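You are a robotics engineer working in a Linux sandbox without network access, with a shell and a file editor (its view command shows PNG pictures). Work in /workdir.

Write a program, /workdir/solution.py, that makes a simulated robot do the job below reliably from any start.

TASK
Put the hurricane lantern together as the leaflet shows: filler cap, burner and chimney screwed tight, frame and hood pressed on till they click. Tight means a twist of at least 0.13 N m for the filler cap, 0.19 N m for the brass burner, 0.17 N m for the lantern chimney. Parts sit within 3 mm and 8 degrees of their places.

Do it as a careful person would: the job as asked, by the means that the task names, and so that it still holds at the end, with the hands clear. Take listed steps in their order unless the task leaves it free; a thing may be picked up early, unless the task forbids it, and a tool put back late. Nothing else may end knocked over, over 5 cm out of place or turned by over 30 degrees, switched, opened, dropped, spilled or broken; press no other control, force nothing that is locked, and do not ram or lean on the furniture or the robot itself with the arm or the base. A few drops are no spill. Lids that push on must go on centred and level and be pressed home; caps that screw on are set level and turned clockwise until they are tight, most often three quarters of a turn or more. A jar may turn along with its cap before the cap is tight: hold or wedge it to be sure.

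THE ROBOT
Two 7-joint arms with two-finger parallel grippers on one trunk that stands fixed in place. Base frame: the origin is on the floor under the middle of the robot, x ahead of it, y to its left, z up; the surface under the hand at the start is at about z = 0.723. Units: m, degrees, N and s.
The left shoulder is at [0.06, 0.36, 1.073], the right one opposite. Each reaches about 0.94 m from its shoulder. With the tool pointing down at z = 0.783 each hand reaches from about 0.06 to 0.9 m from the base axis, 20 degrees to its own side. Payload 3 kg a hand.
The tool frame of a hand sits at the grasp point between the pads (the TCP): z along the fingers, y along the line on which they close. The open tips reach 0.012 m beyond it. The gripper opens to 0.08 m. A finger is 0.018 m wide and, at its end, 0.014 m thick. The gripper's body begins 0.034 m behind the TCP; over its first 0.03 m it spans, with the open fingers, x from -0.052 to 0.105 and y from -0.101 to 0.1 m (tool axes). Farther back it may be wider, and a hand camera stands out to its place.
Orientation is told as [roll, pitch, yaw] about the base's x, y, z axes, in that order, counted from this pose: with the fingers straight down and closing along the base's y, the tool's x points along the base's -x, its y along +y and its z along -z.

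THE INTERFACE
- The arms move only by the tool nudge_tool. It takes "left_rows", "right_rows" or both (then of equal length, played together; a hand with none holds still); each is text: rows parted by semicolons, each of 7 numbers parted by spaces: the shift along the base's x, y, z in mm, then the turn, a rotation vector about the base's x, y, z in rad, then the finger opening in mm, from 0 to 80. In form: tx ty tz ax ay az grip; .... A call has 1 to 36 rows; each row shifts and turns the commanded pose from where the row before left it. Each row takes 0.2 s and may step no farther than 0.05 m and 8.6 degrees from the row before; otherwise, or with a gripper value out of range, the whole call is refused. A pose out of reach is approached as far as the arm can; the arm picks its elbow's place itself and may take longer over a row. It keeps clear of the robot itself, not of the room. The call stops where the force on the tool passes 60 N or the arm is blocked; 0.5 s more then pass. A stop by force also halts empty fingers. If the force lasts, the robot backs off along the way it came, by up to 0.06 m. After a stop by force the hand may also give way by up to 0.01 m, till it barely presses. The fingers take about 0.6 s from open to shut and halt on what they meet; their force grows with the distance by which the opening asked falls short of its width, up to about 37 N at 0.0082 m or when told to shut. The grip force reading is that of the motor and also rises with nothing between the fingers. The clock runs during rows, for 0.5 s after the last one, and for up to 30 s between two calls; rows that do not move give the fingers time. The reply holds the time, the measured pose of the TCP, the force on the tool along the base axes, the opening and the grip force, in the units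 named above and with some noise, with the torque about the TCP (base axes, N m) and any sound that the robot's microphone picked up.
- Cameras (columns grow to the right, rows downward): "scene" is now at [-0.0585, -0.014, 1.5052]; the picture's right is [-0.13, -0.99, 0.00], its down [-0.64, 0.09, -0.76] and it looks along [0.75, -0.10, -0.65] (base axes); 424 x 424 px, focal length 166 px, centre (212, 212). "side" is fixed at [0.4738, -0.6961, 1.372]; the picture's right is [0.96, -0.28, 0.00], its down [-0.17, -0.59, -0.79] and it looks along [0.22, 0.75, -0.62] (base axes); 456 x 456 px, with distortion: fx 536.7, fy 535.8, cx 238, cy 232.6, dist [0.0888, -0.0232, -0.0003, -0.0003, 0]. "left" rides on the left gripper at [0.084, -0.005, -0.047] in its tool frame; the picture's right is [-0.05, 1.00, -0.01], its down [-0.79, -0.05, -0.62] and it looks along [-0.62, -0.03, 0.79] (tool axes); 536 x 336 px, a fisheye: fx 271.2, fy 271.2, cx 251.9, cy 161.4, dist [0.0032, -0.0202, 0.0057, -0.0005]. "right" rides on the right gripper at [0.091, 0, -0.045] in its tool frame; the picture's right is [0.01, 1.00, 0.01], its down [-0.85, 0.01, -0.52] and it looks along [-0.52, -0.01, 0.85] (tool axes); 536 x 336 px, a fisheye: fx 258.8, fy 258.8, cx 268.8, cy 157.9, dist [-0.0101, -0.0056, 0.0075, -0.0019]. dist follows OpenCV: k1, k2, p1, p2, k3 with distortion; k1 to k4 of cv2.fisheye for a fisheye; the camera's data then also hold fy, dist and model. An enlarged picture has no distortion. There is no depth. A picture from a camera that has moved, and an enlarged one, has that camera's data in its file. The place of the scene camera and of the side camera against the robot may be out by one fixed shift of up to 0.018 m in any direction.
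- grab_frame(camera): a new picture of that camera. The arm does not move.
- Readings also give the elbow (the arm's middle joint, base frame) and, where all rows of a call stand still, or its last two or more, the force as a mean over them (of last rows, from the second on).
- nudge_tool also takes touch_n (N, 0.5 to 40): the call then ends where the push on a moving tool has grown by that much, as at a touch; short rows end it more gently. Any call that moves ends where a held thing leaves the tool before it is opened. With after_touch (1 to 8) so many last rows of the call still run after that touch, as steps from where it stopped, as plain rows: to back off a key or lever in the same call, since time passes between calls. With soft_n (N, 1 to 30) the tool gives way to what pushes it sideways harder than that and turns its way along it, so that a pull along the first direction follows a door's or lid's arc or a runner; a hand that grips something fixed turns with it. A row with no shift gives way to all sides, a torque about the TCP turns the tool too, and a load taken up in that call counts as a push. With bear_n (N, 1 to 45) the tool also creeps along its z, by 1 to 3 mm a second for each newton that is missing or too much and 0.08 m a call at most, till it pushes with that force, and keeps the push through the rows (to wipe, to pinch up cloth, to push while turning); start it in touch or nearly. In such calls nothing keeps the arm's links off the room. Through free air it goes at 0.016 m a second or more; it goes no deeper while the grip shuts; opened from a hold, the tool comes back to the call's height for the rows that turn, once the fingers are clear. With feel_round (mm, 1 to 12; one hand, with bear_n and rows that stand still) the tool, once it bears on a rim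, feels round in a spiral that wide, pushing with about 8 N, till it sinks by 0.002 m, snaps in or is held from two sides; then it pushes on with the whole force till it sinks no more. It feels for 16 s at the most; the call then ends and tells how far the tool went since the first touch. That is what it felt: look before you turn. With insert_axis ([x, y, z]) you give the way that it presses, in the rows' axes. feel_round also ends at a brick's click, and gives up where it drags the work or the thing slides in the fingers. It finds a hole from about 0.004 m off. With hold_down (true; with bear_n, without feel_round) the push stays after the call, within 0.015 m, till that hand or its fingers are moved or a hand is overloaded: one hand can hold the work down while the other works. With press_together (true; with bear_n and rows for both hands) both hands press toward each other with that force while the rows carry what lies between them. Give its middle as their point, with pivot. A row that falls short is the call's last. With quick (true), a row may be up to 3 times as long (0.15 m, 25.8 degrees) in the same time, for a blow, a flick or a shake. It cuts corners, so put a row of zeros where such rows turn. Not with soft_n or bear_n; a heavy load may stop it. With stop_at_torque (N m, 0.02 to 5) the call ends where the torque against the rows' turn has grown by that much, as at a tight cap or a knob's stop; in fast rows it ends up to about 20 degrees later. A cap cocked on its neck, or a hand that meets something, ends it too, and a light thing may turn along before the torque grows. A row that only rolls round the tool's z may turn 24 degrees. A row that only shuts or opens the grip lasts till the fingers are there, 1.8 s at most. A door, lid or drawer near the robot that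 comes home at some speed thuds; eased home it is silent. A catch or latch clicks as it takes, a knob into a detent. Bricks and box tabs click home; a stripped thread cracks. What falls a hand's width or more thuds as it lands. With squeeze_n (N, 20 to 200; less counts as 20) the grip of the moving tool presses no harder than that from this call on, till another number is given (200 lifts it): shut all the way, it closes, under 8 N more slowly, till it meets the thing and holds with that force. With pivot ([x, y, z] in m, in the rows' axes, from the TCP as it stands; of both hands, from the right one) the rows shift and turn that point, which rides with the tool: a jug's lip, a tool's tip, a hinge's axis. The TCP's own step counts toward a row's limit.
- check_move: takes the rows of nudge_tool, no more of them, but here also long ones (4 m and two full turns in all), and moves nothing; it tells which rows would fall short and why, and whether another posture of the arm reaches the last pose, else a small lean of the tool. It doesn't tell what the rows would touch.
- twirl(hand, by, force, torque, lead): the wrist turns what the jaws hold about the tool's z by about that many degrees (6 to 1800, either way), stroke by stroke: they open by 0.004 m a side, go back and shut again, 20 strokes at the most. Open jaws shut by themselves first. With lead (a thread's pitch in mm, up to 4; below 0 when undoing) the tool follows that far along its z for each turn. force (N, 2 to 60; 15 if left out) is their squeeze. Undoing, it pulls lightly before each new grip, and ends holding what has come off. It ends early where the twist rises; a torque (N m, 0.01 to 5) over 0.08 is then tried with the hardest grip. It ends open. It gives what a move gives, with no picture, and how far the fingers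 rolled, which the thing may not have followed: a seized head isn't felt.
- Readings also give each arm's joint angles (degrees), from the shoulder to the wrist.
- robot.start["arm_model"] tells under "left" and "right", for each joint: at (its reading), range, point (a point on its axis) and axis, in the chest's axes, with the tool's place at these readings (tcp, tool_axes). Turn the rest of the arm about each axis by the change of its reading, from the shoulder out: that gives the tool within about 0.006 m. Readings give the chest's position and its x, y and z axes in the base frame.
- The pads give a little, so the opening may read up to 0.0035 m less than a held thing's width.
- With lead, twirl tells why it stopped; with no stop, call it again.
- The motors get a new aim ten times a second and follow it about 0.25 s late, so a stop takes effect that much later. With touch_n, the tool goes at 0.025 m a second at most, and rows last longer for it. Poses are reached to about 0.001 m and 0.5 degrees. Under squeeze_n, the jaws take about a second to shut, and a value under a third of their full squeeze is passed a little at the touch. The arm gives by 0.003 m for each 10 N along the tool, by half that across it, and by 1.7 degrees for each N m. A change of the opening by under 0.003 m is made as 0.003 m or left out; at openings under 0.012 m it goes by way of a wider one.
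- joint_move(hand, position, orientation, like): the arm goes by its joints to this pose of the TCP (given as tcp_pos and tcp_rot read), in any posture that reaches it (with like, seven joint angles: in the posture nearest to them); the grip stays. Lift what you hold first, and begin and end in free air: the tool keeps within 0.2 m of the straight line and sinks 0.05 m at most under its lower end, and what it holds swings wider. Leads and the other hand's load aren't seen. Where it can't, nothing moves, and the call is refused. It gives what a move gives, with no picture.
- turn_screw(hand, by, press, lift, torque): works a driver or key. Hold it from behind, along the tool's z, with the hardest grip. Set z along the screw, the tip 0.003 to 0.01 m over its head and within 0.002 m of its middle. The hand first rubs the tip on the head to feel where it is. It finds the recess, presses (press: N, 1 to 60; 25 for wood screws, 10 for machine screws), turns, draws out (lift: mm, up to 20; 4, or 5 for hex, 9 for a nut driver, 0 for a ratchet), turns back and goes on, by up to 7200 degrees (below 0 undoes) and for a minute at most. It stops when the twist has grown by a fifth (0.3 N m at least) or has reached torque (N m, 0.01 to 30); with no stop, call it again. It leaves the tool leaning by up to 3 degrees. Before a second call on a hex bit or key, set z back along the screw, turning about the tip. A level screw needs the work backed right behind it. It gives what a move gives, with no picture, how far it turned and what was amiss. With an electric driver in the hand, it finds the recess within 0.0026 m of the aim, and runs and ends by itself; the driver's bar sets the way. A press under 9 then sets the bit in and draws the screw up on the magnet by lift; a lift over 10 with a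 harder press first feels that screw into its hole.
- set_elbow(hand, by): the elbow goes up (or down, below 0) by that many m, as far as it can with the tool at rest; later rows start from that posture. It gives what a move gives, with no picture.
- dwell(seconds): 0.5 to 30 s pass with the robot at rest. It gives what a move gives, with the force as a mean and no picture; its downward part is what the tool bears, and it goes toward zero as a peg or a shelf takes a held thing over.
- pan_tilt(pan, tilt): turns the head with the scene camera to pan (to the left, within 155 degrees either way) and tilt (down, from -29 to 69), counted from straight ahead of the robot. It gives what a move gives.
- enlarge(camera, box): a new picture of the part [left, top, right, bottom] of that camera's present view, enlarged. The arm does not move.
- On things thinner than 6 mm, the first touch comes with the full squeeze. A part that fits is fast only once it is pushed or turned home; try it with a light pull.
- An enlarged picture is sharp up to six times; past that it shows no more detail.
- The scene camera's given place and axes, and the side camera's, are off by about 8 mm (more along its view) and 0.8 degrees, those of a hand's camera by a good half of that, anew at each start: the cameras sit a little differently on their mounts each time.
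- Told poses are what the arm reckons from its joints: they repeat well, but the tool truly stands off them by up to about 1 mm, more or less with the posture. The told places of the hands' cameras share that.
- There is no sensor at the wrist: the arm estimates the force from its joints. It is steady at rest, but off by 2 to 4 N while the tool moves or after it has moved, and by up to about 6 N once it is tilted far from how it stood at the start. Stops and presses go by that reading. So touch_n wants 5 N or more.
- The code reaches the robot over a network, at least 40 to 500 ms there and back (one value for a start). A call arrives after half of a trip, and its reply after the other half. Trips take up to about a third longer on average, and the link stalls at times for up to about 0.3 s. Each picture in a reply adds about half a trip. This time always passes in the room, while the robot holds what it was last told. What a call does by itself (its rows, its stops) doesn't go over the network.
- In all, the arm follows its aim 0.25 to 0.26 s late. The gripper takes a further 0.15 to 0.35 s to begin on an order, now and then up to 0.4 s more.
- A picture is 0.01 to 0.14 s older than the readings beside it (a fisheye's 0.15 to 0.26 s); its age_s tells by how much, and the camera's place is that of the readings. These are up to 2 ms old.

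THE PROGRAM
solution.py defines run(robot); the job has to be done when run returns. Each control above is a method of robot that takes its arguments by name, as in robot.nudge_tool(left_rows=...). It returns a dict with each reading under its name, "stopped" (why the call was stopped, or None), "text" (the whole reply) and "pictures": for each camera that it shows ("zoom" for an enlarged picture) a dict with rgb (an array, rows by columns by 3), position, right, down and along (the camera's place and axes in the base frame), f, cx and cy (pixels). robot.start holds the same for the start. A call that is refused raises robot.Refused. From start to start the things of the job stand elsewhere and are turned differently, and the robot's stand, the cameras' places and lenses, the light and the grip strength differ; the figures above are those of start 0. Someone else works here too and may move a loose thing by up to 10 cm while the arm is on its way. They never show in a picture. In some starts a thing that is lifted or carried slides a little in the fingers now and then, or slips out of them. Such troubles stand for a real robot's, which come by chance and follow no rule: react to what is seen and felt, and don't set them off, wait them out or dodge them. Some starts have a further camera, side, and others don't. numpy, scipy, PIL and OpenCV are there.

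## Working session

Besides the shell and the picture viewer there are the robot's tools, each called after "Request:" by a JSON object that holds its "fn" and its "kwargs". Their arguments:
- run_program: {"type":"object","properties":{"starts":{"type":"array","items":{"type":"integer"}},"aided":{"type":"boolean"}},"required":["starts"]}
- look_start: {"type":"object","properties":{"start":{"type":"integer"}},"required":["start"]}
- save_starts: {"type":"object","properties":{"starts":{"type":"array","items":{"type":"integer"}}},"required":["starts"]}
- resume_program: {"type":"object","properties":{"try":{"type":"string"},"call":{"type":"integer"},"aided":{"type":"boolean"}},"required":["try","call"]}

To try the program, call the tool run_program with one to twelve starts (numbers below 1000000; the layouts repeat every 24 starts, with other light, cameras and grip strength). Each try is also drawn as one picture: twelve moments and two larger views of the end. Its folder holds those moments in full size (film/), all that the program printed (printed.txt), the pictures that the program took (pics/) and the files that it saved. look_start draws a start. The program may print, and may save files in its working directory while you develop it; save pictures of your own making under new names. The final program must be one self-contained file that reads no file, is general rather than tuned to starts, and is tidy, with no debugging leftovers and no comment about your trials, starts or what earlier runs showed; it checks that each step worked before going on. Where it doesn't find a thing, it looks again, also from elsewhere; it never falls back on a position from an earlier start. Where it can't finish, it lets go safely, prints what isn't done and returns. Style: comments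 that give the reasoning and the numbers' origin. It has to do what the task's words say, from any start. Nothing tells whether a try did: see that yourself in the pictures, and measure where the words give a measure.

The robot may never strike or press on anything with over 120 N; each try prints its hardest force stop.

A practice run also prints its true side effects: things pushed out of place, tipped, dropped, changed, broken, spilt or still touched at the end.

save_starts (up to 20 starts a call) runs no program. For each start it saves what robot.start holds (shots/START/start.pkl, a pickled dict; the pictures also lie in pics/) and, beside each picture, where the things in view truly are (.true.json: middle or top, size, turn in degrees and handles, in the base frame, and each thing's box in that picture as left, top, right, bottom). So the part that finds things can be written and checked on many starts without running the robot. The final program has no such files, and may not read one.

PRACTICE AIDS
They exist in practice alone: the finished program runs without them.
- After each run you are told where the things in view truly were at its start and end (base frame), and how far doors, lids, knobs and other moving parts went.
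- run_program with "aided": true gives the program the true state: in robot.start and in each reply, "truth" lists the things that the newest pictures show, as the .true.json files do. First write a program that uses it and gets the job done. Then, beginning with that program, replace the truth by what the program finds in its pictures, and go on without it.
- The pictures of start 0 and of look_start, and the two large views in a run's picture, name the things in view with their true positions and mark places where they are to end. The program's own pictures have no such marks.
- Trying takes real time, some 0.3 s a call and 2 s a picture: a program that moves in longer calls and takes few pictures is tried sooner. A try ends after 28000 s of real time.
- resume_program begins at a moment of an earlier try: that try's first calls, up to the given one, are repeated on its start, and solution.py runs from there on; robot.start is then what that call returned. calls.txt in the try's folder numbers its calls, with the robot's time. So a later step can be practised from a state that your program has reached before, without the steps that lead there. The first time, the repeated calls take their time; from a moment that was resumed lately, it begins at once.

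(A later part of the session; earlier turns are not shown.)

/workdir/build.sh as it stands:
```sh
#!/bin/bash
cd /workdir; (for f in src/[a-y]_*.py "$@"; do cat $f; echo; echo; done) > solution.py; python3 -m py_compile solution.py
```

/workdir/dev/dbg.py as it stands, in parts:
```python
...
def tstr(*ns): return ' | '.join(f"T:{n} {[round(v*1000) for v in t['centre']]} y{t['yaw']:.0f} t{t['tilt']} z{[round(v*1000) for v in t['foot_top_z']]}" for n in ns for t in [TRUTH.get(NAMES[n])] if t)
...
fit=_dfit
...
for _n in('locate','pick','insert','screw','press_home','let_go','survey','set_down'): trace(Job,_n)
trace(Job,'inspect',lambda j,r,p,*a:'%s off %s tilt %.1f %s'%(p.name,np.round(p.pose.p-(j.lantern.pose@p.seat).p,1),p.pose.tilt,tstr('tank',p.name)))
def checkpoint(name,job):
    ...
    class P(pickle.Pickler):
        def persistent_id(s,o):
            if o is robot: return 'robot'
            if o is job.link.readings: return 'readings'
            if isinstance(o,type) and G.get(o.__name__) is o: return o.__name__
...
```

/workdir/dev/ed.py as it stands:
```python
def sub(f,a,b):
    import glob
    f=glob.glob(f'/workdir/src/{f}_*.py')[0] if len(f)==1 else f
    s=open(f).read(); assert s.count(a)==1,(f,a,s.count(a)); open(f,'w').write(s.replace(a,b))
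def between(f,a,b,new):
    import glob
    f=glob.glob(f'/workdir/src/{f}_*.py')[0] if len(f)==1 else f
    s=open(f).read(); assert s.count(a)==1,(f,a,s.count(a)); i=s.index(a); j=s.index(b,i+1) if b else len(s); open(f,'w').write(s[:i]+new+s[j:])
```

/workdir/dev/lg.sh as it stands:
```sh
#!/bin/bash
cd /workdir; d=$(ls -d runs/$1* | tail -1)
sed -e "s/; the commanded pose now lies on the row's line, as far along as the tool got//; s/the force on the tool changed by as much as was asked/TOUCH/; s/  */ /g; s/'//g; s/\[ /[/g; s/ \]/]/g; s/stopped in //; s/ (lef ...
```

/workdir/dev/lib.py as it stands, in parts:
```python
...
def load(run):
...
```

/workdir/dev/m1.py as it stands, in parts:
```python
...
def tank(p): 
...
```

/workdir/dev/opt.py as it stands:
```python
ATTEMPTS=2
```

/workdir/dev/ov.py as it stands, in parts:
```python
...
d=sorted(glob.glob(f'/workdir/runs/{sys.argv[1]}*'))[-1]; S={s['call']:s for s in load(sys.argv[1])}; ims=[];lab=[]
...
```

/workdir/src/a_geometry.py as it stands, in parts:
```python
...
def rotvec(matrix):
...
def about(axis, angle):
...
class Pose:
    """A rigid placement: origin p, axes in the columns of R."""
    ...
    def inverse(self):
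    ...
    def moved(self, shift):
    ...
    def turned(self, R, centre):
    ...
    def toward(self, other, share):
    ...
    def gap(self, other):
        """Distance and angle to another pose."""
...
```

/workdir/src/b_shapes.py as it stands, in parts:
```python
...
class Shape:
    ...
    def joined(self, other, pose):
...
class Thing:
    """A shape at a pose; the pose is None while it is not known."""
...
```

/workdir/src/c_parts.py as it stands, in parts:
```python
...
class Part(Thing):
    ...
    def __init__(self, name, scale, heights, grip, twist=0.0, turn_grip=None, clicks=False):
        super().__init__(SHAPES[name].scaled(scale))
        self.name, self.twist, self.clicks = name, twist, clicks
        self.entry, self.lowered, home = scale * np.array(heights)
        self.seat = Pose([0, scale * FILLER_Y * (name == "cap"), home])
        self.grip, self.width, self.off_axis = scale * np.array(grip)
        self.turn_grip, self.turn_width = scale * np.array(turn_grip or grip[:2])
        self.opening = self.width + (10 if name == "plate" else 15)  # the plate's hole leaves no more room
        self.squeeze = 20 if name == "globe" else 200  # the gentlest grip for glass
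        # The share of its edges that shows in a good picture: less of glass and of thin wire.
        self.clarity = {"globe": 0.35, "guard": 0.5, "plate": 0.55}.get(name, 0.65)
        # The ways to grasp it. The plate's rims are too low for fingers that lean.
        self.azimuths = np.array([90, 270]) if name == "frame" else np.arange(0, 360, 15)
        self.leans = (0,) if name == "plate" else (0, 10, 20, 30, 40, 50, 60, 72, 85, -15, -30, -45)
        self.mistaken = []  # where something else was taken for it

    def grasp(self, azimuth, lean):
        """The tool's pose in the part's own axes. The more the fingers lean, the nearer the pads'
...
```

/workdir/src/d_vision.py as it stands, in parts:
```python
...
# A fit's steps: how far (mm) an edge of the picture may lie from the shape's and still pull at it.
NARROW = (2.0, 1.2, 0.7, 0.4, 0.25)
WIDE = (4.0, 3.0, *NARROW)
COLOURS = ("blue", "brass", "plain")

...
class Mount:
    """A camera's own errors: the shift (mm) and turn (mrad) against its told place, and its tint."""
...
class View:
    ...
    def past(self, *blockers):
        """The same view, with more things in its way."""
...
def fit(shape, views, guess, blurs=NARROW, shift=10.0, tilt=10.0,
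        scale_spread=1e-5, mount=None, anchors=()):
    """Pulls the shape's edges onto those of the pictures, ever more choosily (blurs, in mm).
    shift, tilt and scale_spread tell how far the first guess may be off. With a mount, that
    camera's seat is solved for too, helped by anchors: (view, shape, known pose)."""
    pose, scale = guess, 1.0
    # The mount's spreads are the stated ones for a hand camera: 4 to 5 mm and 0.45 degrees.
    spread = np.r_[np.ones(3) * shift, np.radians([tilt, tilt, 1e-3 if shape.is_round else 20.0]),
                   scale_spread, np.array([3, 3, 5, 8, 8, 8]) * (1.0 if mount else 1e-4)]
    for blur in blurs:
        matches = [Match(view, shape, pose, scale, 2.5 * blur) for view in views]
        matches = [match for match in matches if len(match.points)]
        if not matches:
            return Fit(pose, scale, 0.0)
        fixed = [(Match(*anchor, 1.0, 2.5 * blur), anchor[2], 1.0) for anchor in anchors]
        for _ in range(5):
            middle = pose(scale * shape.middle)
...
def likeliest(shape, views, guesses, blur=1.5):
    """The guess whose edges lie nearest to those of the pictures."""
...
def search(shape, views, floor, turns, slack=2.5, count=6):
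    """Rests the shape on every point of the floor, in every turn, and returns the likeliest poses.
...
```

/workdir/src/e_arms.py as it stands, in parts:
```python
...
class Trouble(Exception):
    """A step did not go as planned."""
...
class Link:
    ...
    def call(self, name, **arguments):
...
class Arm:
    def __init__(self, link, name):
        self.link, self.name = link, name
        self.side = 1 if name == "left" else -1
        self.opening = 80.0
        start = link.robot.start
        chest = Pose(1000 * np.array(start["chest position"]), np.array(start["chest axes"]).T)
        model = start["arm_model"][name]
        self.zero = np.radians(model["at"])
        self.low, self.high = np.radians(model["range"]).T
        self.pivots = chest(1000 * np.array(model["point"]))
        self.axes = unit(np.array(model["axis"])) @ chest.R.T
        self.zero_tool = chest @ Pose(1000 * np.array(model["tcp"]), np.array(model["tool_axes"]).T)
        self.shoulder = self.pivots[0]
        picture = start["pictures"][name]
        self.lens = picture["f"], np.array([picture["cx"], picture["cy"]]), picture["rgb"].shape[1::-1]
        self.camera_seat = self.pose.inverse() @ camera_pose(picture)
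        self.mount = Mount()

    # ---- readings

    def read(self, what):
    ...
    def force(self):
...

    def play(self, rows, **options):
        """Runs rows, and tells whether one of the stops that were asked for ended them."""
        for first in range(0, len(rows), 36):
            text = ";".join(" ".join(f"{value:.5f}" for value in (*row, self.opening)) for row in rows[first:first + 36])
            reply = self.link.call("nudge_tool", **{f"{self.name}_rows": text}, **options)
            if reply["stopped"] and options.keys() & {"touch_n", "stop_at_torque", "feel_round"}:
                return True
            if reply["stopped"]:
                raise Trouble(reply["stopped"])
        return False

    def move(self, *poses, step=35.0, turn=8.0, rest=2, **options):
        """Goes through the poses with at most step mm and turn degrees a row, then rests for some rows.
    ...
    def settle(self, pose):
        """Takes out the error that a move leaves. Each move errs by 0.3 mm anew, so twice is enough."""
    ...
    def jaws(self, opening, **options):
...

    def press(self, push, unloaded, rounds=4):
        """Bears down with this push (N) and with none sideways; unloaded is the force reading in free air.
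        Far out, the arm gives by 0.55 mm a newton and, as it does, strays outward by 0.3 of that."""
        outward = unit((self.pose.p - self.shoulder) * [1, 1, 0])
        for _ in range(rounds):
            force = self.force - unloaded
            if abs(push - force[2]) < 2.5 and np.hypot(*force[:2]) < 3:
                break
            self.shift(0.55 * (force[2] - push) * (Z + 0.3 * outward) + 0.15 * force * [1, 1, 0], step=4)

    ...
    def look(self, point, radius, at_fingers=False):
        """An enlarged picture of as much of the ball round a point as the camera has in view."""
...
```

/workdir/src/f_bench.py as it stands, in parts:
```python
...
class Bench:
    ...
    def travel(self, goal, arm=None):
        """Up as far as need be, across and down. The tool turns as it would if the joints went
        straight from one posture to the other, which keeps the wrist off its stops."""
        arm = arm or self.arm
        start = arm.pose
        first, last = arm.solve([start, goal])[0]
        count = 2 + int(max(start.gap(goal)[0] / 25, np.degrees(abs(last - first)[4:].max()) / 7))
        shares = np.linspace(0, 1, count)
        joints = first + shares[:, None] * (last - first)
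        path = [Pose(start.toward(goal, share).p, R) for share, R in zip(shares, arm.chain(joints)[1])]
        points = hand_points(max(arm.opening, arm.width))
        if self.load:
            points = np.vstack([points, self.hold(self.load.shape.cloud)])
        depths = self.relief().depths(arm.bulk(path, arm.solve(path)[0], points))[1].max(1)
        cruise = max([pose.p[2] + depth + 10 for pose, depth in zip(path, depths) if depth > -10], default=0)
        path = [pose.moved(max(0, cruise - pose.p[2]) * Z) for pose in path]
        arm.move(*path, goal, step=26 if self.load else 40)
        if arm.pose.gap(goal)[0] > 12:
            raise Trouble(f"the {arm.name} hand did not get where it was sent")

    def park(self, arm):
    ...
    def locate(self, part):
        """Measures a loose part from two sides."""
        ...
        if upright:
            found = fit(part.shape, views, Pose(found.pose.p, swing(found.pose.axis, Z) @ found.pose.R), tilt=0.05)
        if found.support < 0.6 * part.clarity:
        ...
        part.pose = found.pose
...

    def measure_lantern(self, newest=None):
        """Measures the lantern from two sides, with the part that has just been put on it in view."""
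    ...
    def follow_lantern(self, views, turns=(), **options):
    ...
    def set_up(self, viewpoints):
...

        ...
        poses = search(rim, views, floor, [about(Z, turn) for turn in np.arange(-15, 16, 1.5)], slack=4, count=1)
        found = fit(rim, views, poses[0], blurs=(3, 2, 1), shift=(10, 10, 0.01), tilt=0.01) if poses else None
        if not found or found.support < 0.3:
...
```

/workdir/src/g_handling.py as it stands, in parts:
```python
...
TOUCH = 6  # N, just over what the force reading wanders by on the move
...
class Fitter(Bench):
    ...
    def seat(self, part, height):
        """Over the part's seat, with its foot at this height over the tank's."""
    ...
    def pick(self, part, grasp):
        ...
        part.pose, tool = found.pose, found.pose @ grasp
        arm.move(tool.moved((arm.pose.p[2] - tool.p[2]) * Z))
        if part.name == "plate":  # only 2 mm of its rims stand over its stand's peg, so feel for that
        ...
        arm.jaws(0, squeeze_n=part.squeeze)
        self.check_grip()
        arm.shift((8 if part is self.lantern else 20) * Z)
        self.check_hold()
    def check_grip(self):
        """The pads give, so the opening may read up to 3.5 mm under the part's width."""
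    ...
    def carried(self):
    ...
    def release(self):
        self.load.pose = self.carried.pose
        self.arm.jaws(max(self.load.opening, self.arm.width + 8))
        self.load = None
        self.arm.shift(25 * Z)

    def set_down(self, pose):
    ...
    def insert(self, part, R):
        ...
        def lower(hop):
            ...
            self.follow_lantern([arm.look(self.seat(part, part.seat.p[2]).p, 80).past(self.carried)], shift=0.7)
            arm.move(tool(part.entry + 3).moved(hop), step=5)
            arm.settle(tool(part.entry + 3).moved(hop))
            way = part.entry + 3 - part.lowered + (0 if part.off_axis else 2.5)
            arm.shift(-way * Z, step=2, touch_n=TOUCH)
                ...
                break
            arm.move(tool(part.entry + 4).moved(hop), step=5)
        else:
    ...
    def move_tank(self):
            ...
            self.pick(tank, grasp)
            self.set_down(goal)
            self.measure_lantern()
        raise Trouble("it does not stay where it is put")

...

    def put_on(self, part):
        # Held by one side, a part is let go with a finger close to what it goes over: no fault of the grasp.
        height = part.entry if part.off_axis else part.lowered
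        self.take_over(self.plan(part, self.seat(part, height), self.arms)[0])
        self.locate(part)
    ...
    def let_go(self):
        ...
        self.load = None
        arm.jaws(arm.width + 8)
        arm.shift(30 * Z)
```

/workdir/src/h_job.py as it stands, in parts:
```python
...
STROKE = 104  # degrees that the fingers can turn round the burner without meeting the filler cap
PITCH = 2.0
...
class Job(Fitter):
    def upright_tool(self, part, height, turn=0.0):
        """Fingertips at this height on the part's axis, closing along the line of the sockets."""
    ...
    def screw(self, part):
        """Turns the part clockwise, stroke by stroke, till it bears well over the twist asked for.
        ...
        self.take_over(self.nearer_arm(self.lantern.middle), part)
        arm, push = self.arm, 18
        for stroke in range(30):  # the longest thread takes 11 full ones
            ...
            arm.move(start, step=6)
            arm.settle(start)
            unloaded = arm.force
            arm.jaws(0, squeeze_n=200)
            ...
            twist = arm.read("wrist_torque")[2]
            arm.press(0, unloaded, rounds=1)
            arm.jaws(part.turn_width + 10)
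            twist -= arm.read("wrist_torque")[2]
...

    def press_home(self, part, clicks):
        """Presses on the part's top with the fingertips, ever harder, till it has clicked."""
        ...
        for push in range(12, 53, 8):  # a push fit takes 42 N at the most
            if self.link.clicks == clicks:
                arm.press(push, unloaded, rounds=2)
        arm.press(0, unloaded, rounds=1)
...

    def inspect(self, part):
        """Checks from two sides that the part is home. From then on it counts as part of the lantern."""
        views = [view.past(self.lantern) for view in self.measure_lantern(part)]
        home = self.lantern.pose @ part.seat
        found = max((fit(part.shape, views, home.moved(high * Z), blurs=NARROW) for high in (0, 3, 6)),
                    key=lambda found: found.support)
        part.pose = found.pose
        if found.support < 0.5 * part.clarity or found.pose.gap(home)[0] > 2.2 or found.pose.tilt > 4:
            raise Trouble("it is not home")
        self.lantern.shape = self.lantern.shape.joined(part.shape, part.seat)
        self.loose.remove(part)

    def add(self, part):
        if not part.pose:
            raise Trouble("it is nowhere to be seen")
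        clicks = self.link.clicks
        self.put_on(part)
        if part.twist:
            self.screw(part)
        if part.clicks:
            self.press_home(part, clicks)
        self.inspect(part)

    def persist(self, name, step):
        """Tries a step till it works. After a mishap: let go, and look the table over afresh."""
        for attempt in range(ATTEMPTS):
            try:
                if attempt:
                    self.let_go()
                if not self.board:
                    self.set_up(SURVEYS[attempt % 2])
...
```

View /workdir/view/a.png

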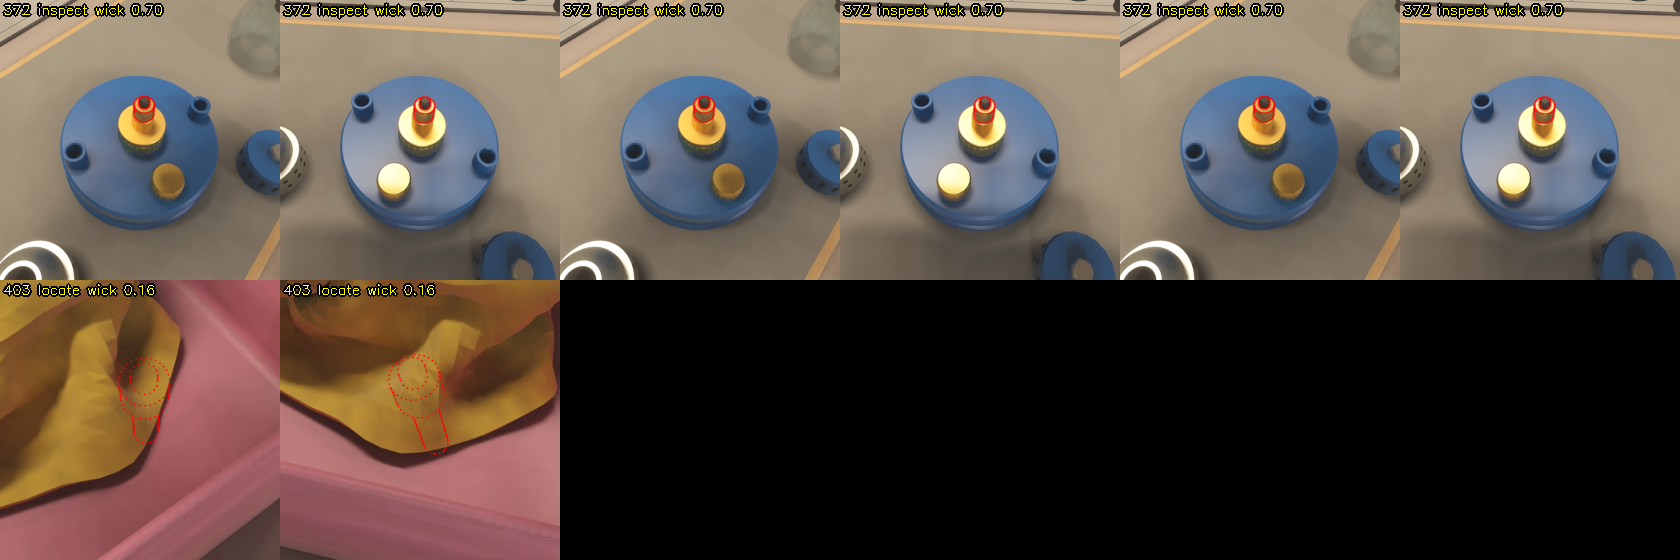

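```bash
cd /workdir && grep -h -m1 "short by" runs/01[89]*/log.txt | head -3 | cut -c100-600; cd dev; python3 - <<'EOF'
from ed import *
between('e','    def play(self, rows','    def press(self','''    def move(self, *poses, step=5.0, turn=8.0, jaws=None, **options):
        """Goes through the poses with at most step mm and turn degrees a row, comes to rest, and then
        sets the jaws. Tells whether one of the stops that were asked for ended the move."""
        rows, first = [], self.aim
        for pose in poses:
            distance, angle = self.aim.gap(pose)
            count = max(1, int(np.ceil(max(distance / step, angle / turn))))
            rows += [(*(pose.p - self.aim.p) / count, *rotvec(pose.R @ self.aim.R.T) / count, self.opening)] * count
            self.aim = pose
        rows += [(0, 0, 0, 0, 0, 0, self.opening)] * (2 if poses else 0)
        if jaws is not None:
            self.opening = min(jaws, 80.0)
            rows.append((0, 0, 0, 0, 0, 0, self.opening))
        last, self.aim = self.aim, first
        for start in range(0, len(rows), 36):
            text = ";".join(" ".join(f"{value:.5f}" for value in row) for row in rows[start:start + 36])
            reply = self.link.call("nudge_tool", **{f"{self.name}_rows": text}, **options)
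            if reply["stopped"]:
                self.aim = self.pose
                if "row's line" in reply["text"]:  # a touch leaves the commanded pose on its line
                    way = last.p - first.p
                    self.aim = first.toward(last, (self.pose.p - first.p) @ way / (way @ way))
                if "asked" in reply["stopped"] and options.keys() & {"touch_n", "stop_at_torque"}:
                    return True
                raise Trouble(reply["stopped"])
        self.aim = last
        return False

    def shift(self, by, **options):
        return self.move(self.aim.moved(by), **options)

    def roll(self, angle, turn, **options):
        """About the fingers' axis; clockwise, seen from the wrist, for an angle above 0."""
        return self.move(self.aim @ Pose(R=about(Z, angle)), turn=turn, **options)

    def ease(self, **options):
        """Takes all load off the tool."""
        self.move(self.pose, **options)

''')
sub('e','''        self.mount = Mount()

    # ---- readings''','''        self.mount = Mount()
        self.aim = self.pose  # rows count from this commanded pose; the tool hunts round it by 0.5 mm

    # ---- readings''')
sub('e','''+ 0.15 * force * [1, 1, 0], step=4)''','''+ 0.15 * force * [1, 1, 0])''')
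sub('e','''abs(push - force[2]) < 2.5 and np.hypot(*force[:2]) < 3''','''abs(push - force[2]) < 4 and np.hypot(*force[:2]) < 4''')
sub('f','''        if arm.pose.gap(goal)[0] > 12:
            raise Trouble(f"the {arm.name} hand did not get where it was sent")
''','''        arm.aim = arm.aim.toward(arm.pose, 0.25)  # in free air, errors of this reckoning fade
''')
sub('d','''NARROW = (''','''NARROW = (''')
import re
for f in 'fg':
    import glob; p=glob.glob(f'/workdir/src/{f}_*')[0]; s=open(p).read().replace('tilt=0.05','tilt=FIXED').replace('(10, 10, 0.01), tilt=0.01','(10, 10, FIXED), tilt=FIXED'); open(p,'w').write(s)
sub('d','''COLOURS = (''','''FIXED = 1e-4  # the spread of something that a fit is not to change
COLOURS = (''')
sub('d','scale_spread=1e-5','scale_spread=FIXED ** 2')
sub('d','1e-3 if shape.is_round','FIXED if shape.is_round')
sub('d','(1.0 if mount else 1e-4)','(1.0 if mount else FIXED)')
between('g','''        arm.move(tool.moved((arm.pose.p[2] - tool.p[2]) * Z))''','''        self.check_grip()
        arm.shift((8''','''        arm.move(tool.moved((arm.aim.p[2] - tool.p[2]) * Z))
        if part.name == "plate":  # only 2 mm of its rims stand over its stand's peg, so feel for that
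            tool = tool.moved(-4 * Z)
        if arm.move(tool, step=4, touch_n=TOUCH):
            if arm.pose.p[2] > tool.p[2] + 7:
                raise Trouble("the fingers met something on the way down to it")
            arm.shift(0.4 * Z)
        arm.move(jaws=0, squeeze_n=part.squeeze)
        self.load, self.hold, self.origin = part, arm.pose.inverse() @ part.pose, part.pose
        self.hold.p[1] = grasp.inverse().p[1]  # the fingers centre it
        part.handled = True
''')
sub('g','''        self.load.pose = self.carried.pose
        self.arm.jaws(max(self.load.opening, self.arm.width + 8))
        self.load = None
        self.arm.shift(25 * Z)''','''        self.load.pose = self.carried.pose
        self.arm.ease(jaws=max(self.load.opening, self.arm.width + 8))
        self.load = None
        self.arm.shift(25 * Z, step=8)''')
sub('g','''            arm.move(tool(part.entry + 3).moved(hop), step=5)
            arm.settle(tool(part.entry + 3).moved(hop))
''','''            arm.move(tool(part.entry + 3).moved(hop))
''')
sub('g','arm.move(tool(part.entry + 4).moved(hop), step=5)','arm.move(tool(part.entry + 4).moved(hop))')
sub('g','        arm.jaws(arm.width + 8)\n','        arm.ease(jaws=arm.width + 8)\n')
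sub('g','''            self.set_down(goal)
''','''            self.set_down(goal)
            tank.pose = goal
''')
sub('c','''        self.mistaken = []''','''        self.handled = False  # it has been in the hand
        self.mistaken = []''')
between('h','        arm, push = self.arm, 18','    def press_home','''        arm, push = self.arm, 22
        for stroke in range(30):  # the longest thread takes 11 full ones
            foot = max(part.seat.p[2], part.lowered - stroke * PITCH * STROKE / 360)
            start = self.upright_tool(part, foot + part.turn_grip, STROKE / 2)
            arm.opening = part.turn_width + 10
            if not stroke:
                self.travel(start.moved(25 * Z))
            arm.move(start, jaws=0, squeeze_n=200)
            if abs(arm.width + 0.7 - part.turn_width) > 2.8:
                raise Trouble("it is not on its neck")
            unloaded = arm.force
            arm.press(push - 4, unloaded)
            # The torque reading wanders by up to 0.17 N m over a stroke, so this stop is only a hint.
            stiff = tight = arm.roll(STROKE, 9, stop_at_torque=0.17)
            if stiff:  # over a few degrees it wanders by 0.08 at the most
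                arm.press(push, unloaded)
                tight = arm.roll(6, 1.5, stop_at_torque=part.twist + 0.1)
            arm.ease(jaws=part.turn_width + 10)
            arm.roll(-arm.aim.gap(start)[1] * (not stiff), 22)
            view = arm.look(self.lantern.middle, 90).past(Thing(part.shape, self.seat(part, foot)))
            before, axis = self.lantern.pose, self.seat(part, 0).p
            swung = [before.turned(about(Z, -turn), axis) for turn in range(0, 45 if stiff else 1, 3)]
            self.lantern.pose = likeliest(self.lantern.shape, [view], swung)
            self.follow_lantern([view], shift=(3, 3, FIXED))
            if tight:
                arm.shift(25 * Z, step=8)
                return
            if before.gap(self.lantern.pose)[1] > 3:
                push = min(push + 7, 43)
        raise Trouble("it does not get tight")

''')
sub('h','''        arm.settle(start)
        unloaded''','''        arm.move(start)
        unloaded''')
sub('h','''        arm.press(0, unloaded, rounds=1)
        arm.shift(20 * Z)''','''        arm.move(arm.pose, start.moved(15 * Z))''')
between('h','    def inspect(self','    def persist','''    def inspect(self, part):
        """Looks from two sides for the part on the lantern, and tells how high it stands over its seat:
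        endless if it is askew, or not there at all."""
        views = [view.past(self.lantern) for view in self.measure_lantern(part)]
        home = self.lantern.pose @ part.seat
        found = max((fit(part.shape, views, home.moved(high * Z), tilt=3) for high in (0, 5, 12)),
                    key=lambda found: found.support)
        if found.support < 0.55 * part.clarity:
            return np.inf
        part.pose = found.pose
        *aside, high = found.pose(2 * part.shape.middle) - home(2 * part.shape.middle)  # its top shows best
        return high if np.hypot(*aside) < 2.7 and found.pose.tilt < 5 else np.inf

    def add(self, part):
        """Puts a part on, unless an earlier attempt has done so, makes it fast and checks that it is home.
        From then on it counts as part of the lantern."""
        leeway = 2.0 + (part.lowered - part.seat.p[2] if part.twist or part.clicks else 0)
        if not part.handled or self.inspect(part) > leeway:
            self.link.clicks = 0
            self.put_on(part)
        if part.twist:
            self.screw(part)
        if part.clicks and not self.link.clicks:
            self.press_home(part)
        if self.inspect(part) > 2.0:
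            raise Trouble("it is not home")
        self.lantern.shape = self.lantern.shape.joined(part.shape, part.seat)
        self.loose.remove(part)

''')
sub('h','def press_home(self, part, clicks)','def press_home(self, part)')
sub('h','''            if self.link.clicks == clicks:
                arm''','''            if not self.link.clicks:
                arm''')
sub('h','if self.link.clicks == clicks:','if not self.link.clicks:')
sub('g','''    def put_on(self, part):
''','''    def put_on(self, part):
        if not part.pose:
            raise Trouble("it is nowhere to be seen")
''')
sub('dbg.py',"'%s off %s tilt %.1f %s'%(p.name,np.round(p.pose.p-(j.lantern.pose@p.seat).p,1),p.pose.tilt,tstr('tank',p.name))","'%s high %.1f off %s tilt %.1f %s'%(p.name,r,np.round((p.pose or Pose()).p-(j.lantern.pose@p.seat).p,1),(p.pose or Pose()).tilt,tstr('tank',p.name))")
sub('lg.sh','s/  */ /g;','s/the torque grew by the amount asked; the commanded pose is now the measured one/TORQUE/; s/  */ /g;')
EOF
cd ..; ./build.sh dev/dbg.py dev/opt.py
```

```text
.0 ['right hand out of reach, approached as far as the arm can: row 17 (row 17: the arm is stretched; short by 0.007 m and 0.0 degrees)']
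 g0.0 ['right hand out of reach, approached as far as the arm can: row 18 (row 18: the arm is stretched; short by 0.034 m and 2.0 degrees)']
0.0 ['right hand out of reach, approached as far as the arm can: row 17 (row 17: the arm is stretched; short by 0.012 m and 1.0 degrees)']
```

Request:
{"fn": "run_program", "kwargs": {"starts": [8], "aided": true}}

```text
start 8: the program ran to its end; ended at 922 s after 408 calls; force stops 0; side effects: none; picture: runs/021_start8/film.png
truly, at the start (base frame, m): lantern tank middle [0.785, 0.066, 0.745], turned -98.0 degrees; wick holder middle [0.722, 0.437, 0.748], turned 42.0 degrees; burner cone middle [0.753, -0.04, 0.746], turned 141.0 degrees; globe plate middle [0.829, 0.359, 0.737], turned -120.0 degrees; glass globe middle [0.705, -0.198, 0.758], turned -87.0 degrees; wire guard middle [0.86, -0.188, 0.745], turned 152.0 degrees; filler cap middle [0.718, 0.279, 0.728], turned -151.0 degrees; brass burner middle [0.574, 0.077, 0.73], turned 46.0 degrees; lantern frame middle [0.614, -0.118, 0.737], turned 92.0 degrees; lantern chimney middle [0.847, 0.191, 0.737], turned 136.0 degrees; lantern hood middle [0.668, 0.222, 0.736], turned -68.0 degrees; grey felt board middle [0.753, 0.088, 0.737], turned -96.0 degrees; yellow baby t-shirt middle [0.737, -0.388, 0.75], its own corners (two of the hem, then the upper outer ends) [[0.702, -0.405, 0.725], [0.693, -0.34, 0.72], [0.702, -0.325, 0.719], [0.797, -0.444, 0.719]], the middle of its top edge [0.729, -0.352, 0.752], 21% lying open
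truly, at the end (base frame, m): lantern tank middle [0.721, 0.078, 0.745], turned -92.0 degrees; wick holder middle [0.721, 0.077, 0.776], turned -50.0 degrees; burner cone middle [0.721, 0.077, 0.78], turned 124.0 degrees; globe plate middle [0.722, 0.076, 0.785], turned -139.0 degrees; glass globe middle [0.722, 0.076, 0.821], turned -74.0 degrees; wire guard middle [0.722, 0.076, 0.812], turned 169.0 degrees; filler cap middle [0.679, 0.079, 0.762], turned -125.0 degrees; brass burner middle [0.721, 0.078, 0.77], turned 141.0 degrees; lantern frame middle [0.614, -0.118, 0.737], turned 92.0 degrees; lantern chimney middle [0.847, 0.191, 0.737], turned 136.0 degrees; lantern hood middle [0.668, 0.222, 0.736], turned -68.0 degrees; yellow baby t-shirt middle [0.737, -0.388, 0.75], its own corners (two of the hem, then the upper outer ends) [[0.702, -0.405, 0.725], [0.693, -0.34, 0.72], [0.702, -0.325, 0.719], [0.797, -0.444, 0.719]], the middle of its top edge [0.729, -0.352, 0.752], 21% lying open; pink washing basket middle [0.732, -0.383, 0.746], turned -96.0 degrees
guard: it is not home
guard: no hand can get at it
Not put on: guard, frame, chimney, hood
calls 408 935s
```

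```bash
cd /workdir && cat > dev/sum.sh <<'EOF'
#!/bin/bash
# short account of a run
/workdir/dev/lg.sh $1 | python3 -c "
import sys,re
o='';hops=0;st=''
for l in sys.stdin:
    l=l.strip()
    if l.startswith('CHECK'): print(o); o=l[11:].replace('call ','#')+':'
    elif l.startswith('<< plan'): pl=l[8]+l.split()[-1]
    elif l.startswith('>> pick'): o+=' '+pl
    elif l.startswith('fit lower'): o+='v'
    elif re.match(r'#\d+ roll',l): o+='T' if 'TORQUE' in l else '.'
    elif l.startswith('<< inspect'): o+=' '+re.search(r'high.*tilt \S+',l)[0]
    elif l.startswith('<< find_parts'): o+=' found['+' '.join(x for x in l[14:].split(' | ') if not re.match(r'\w+ [0-4] ',x))+']'
    elif l.startswith('!!'): o+=' !!'+l[11:]
    elif l.startswith('>> survey'): o+=' SURVEY'
    elif l.startswith('END'): o+=' '+l
    m=re.match(r'(#\d+ \w+).* w[\d.]+ (\[.*)',l)
    if m and not re.fullmatch(r'\[\"?row \d+: (TOUCH|TORQUE)\"?\]',m[2]): o+=' '+m[1]+m[2][:150]
print(o)"
EOF
chmod +x dev/sum.sh; dev/sum.sh 021; dev/lg.sh 021 | sed -n '/>> locate guard/,/>> survey/p' | cut -c1-130 | sed -e 's/ t[0-9]* l / /';  dev/lg.sh 021 | grep ">> [si][cn][rs][ep]" | tr '\n' ' '; cd dev; python3 ov.py 021 'inspect guard' 560
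```

```text
tank #1: found[] l10
cap #64: l0v..T............TT. high 0.8 off [-0. 0. 0.8] tilt 0.8
burner #141: l0v........T..T..........T..TT. high 0.0 off [0.1 0. 0.] tilt 0.7
wick #247: l0v high -0.1 off [-1.2 -0.6 -0.1] tilt 1.6
cone #270: l10v high 0.1 off [0.3 -0.7 0.1] tilt 0.3
plate #293: l0v high 0.4 off [-0.5 -0.1 0.4] tilt 0.1
globe #317: r10vvv high -3.2 off [0.3 0.4 -3.2] tilt 0.9
guard #355: r10v high inf off [2.3 -3. 4.5] tilt 5.5 SURVEY found[guard 618 t52/6] high inf off [2.3 -3. 4.5] tilt 5.5 !!plan no hand can get at it T:guard [722, 76, 812] y169 t6 z[781, 843] END 935s
>> locate guard (775s)
 #356 travel t788 r [840.9 -187.3 863.6] [0. -9.7 -12.9] F[0.4 -0.8 -0.2] Mz0.03 w79.7 
 #358 travel t792 r [846.8 -200.9 863.4] [0.3 -10. 37.1] F[-0.6 -1.5 -0.2] Mz-0.05 w79.7 
 fit locate guard [859.7 -188.3 719.9] d [1.4 -0. -0.7] tilt 0.4 sup 0.63 err[-0.5 -0.4 -0.5] t0
 fit locate guard [859.5 -188.4 719.9] d [-0.2 -0. 0.1] tilt 0.0 sup 0.61 err[-0.5 -0.4 -0.1] t0
>> plan guard (781s)
<< plan right lean 10
>> pick guard (781s)
 #360 travel t796 r [840.6 -153.7 791.6] [-0.1 -10. 30.1] F[0.4 -0.8 -0.2] Mz0.01 w29.8 
 fit pick guard [859.5 -188.7 720.1] d [0. -0.3 0.2] tilt 0.3 sup 0.57 err[-0.6 -0.7 -0.1] t0
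 #362 pick t798 r [840.5 -153.7 791.5] [-0.1 -10. 30.1] F[0.5 -0.9 -0.3] Mz0.02 w19.8 
 #363 pick t801 r [839.7 -153.7 775.9] [-0.1 -10. 30.1] F[0.5 -1.5 -0.3] Mz0.01 w19.8 
 #364 pick t802 r [839.7 -153.7 776.2] [-0.2 -10. 30.2] F[0.5 -1.2 0.3] Mz0.01 w2.8 
 #365 pick t804 r [839.7 -153.9 795.6] [-0.1 -10. 30.1] F[-0.3 -1. -0.8] Mz-0.03 w2.8 
 fit check_hold guard [858.8 -187. 739.4] d [-0.3 1.1 -0.] tilt 1.0 sup 0.58 err[-0. -0.4 0.7] t1
 fit check_hold guard [858.8 -187. 739.4] d [-0.3 1.2 -0.] tilt 1.0 sup 0.58 err[-0. -0.4 0.7] t1
>> insert guard (791s)
 #367 travel t811 r [693.8 106.5 924.8] [-0.8 -9.7 42.9] F[-0.6 -1.5 0.8] Mz-0.01 w2.8 
 fit check_hold guard [719.2 78.6 868.] d [-0.8 1. -1.1] tilt 1.6 sup 0.55 err[-0.4 -0.8 0.9] t2
 fit check_hold guard [719.2 78.7 867.9] d [-0.7 1. -1.1] tilt 1.6 sup 0.55 err[-0.3 -0.8 0.8] t2
 fit lower tank [720.7 77.2 719.9] d [-0.3 -0.4 -0.2] tilt 0.0 yaw -92.1 sup 0.46 err[-0.3 -0.8 -1.1] t0
 #370 lower t814 r [693.6 106.6 915.5] [-2.5 -9.8 43.5] F[0.4 -1.6 0.7] Mz0.03 w2.5 
 #371 lower t820 r [693.6 106.7 871.9] [-2.5 -9.8 43.5] F[-0.2 0.1 -0.5] Mz-0.06 w2.5 
 #372 ease t822 r [693. 106.7 871.1] [-2.5 -9.8 43.5] F[0.3 -1. -0.5] Mz-0.02 w18.6 
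 #373 release t824 r [693.3 106.6 896.2] [-2.5 -9.9 43.5] F[-0.3 -0.2 -1.] Mz-0.13 w18.6 
>> inspect guard (812s)
 #374 travel t827 r [690.9 69.3 970.2] [0.1 -0.1 8.5] F[0.8 -1.3 -0.1] Mz-0.07 w80.0 
 #376 travel t831 r [708.1 49.4 970.4] [0. -0.1 58.6] F[0.4 -1.1 -0.4] Mz0.0 w80.0 
 fit measure_lantern tank [721.3 77.5 720.] d [0.6 0.3 0.] tilt 0.0 yaw -92.4 sup 0.39 err[0.3 -0.5 -1.] t0
 fit inspect guard [723.6 74.4 786.2] d [2.3 -3. 4.5] tilt 5.5 sup 0.68 err[-0.1 0.1 1.4] t6
 fit inspect guard [723.6 74.4 786.2] d [2.3 -3. -0.5] tilt 5.5 sup 0.68 err[-0.1 0.1 1.4] t6
 fit inspect guard [723.6 74.4 786.2] d [2.3 -3. -7.5] tilt 5.5 sup 0.67 err[-0.1 0.1 1.4] t6
<< inspect guard high inf off [2.3 -3. 4.5] tilt 5.5 T:tank [721, 78, 745] y-92 t0 z[721, 769] | T:guard [722, 76, 812] y169 t6 z[
>> let_go (817s)
 #378 ease t834 r [708.1 49.4 970.4] [0. -0.1 58.6] F[0.4 -1. -0.6] Mz0.0 w80.0 
 #379 let_go t836 r [707.8 49.3 1000.2] [0. -0.1 58.6] F[-0.7 -0.3 -1.6] Mz-0.1 w80.0 
>> survey (819s)
>> insert cap (127s) >> screw cap (142s) >> inspect cap (294s) >> insert burner (315s) >> screw burner (328s) >> inspect burner (586s) >> insert wick (608s) >> inspect wick (627s) >> insert cone (648s) >> inspect cone (664s) >> insert plate (691s) >> inspect plate (702s) >> insert globe (733s) >> inspect globe (768s) >> insert guard (791s) >> inspect guard (812s) >> inspect guard (913s) 12
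```

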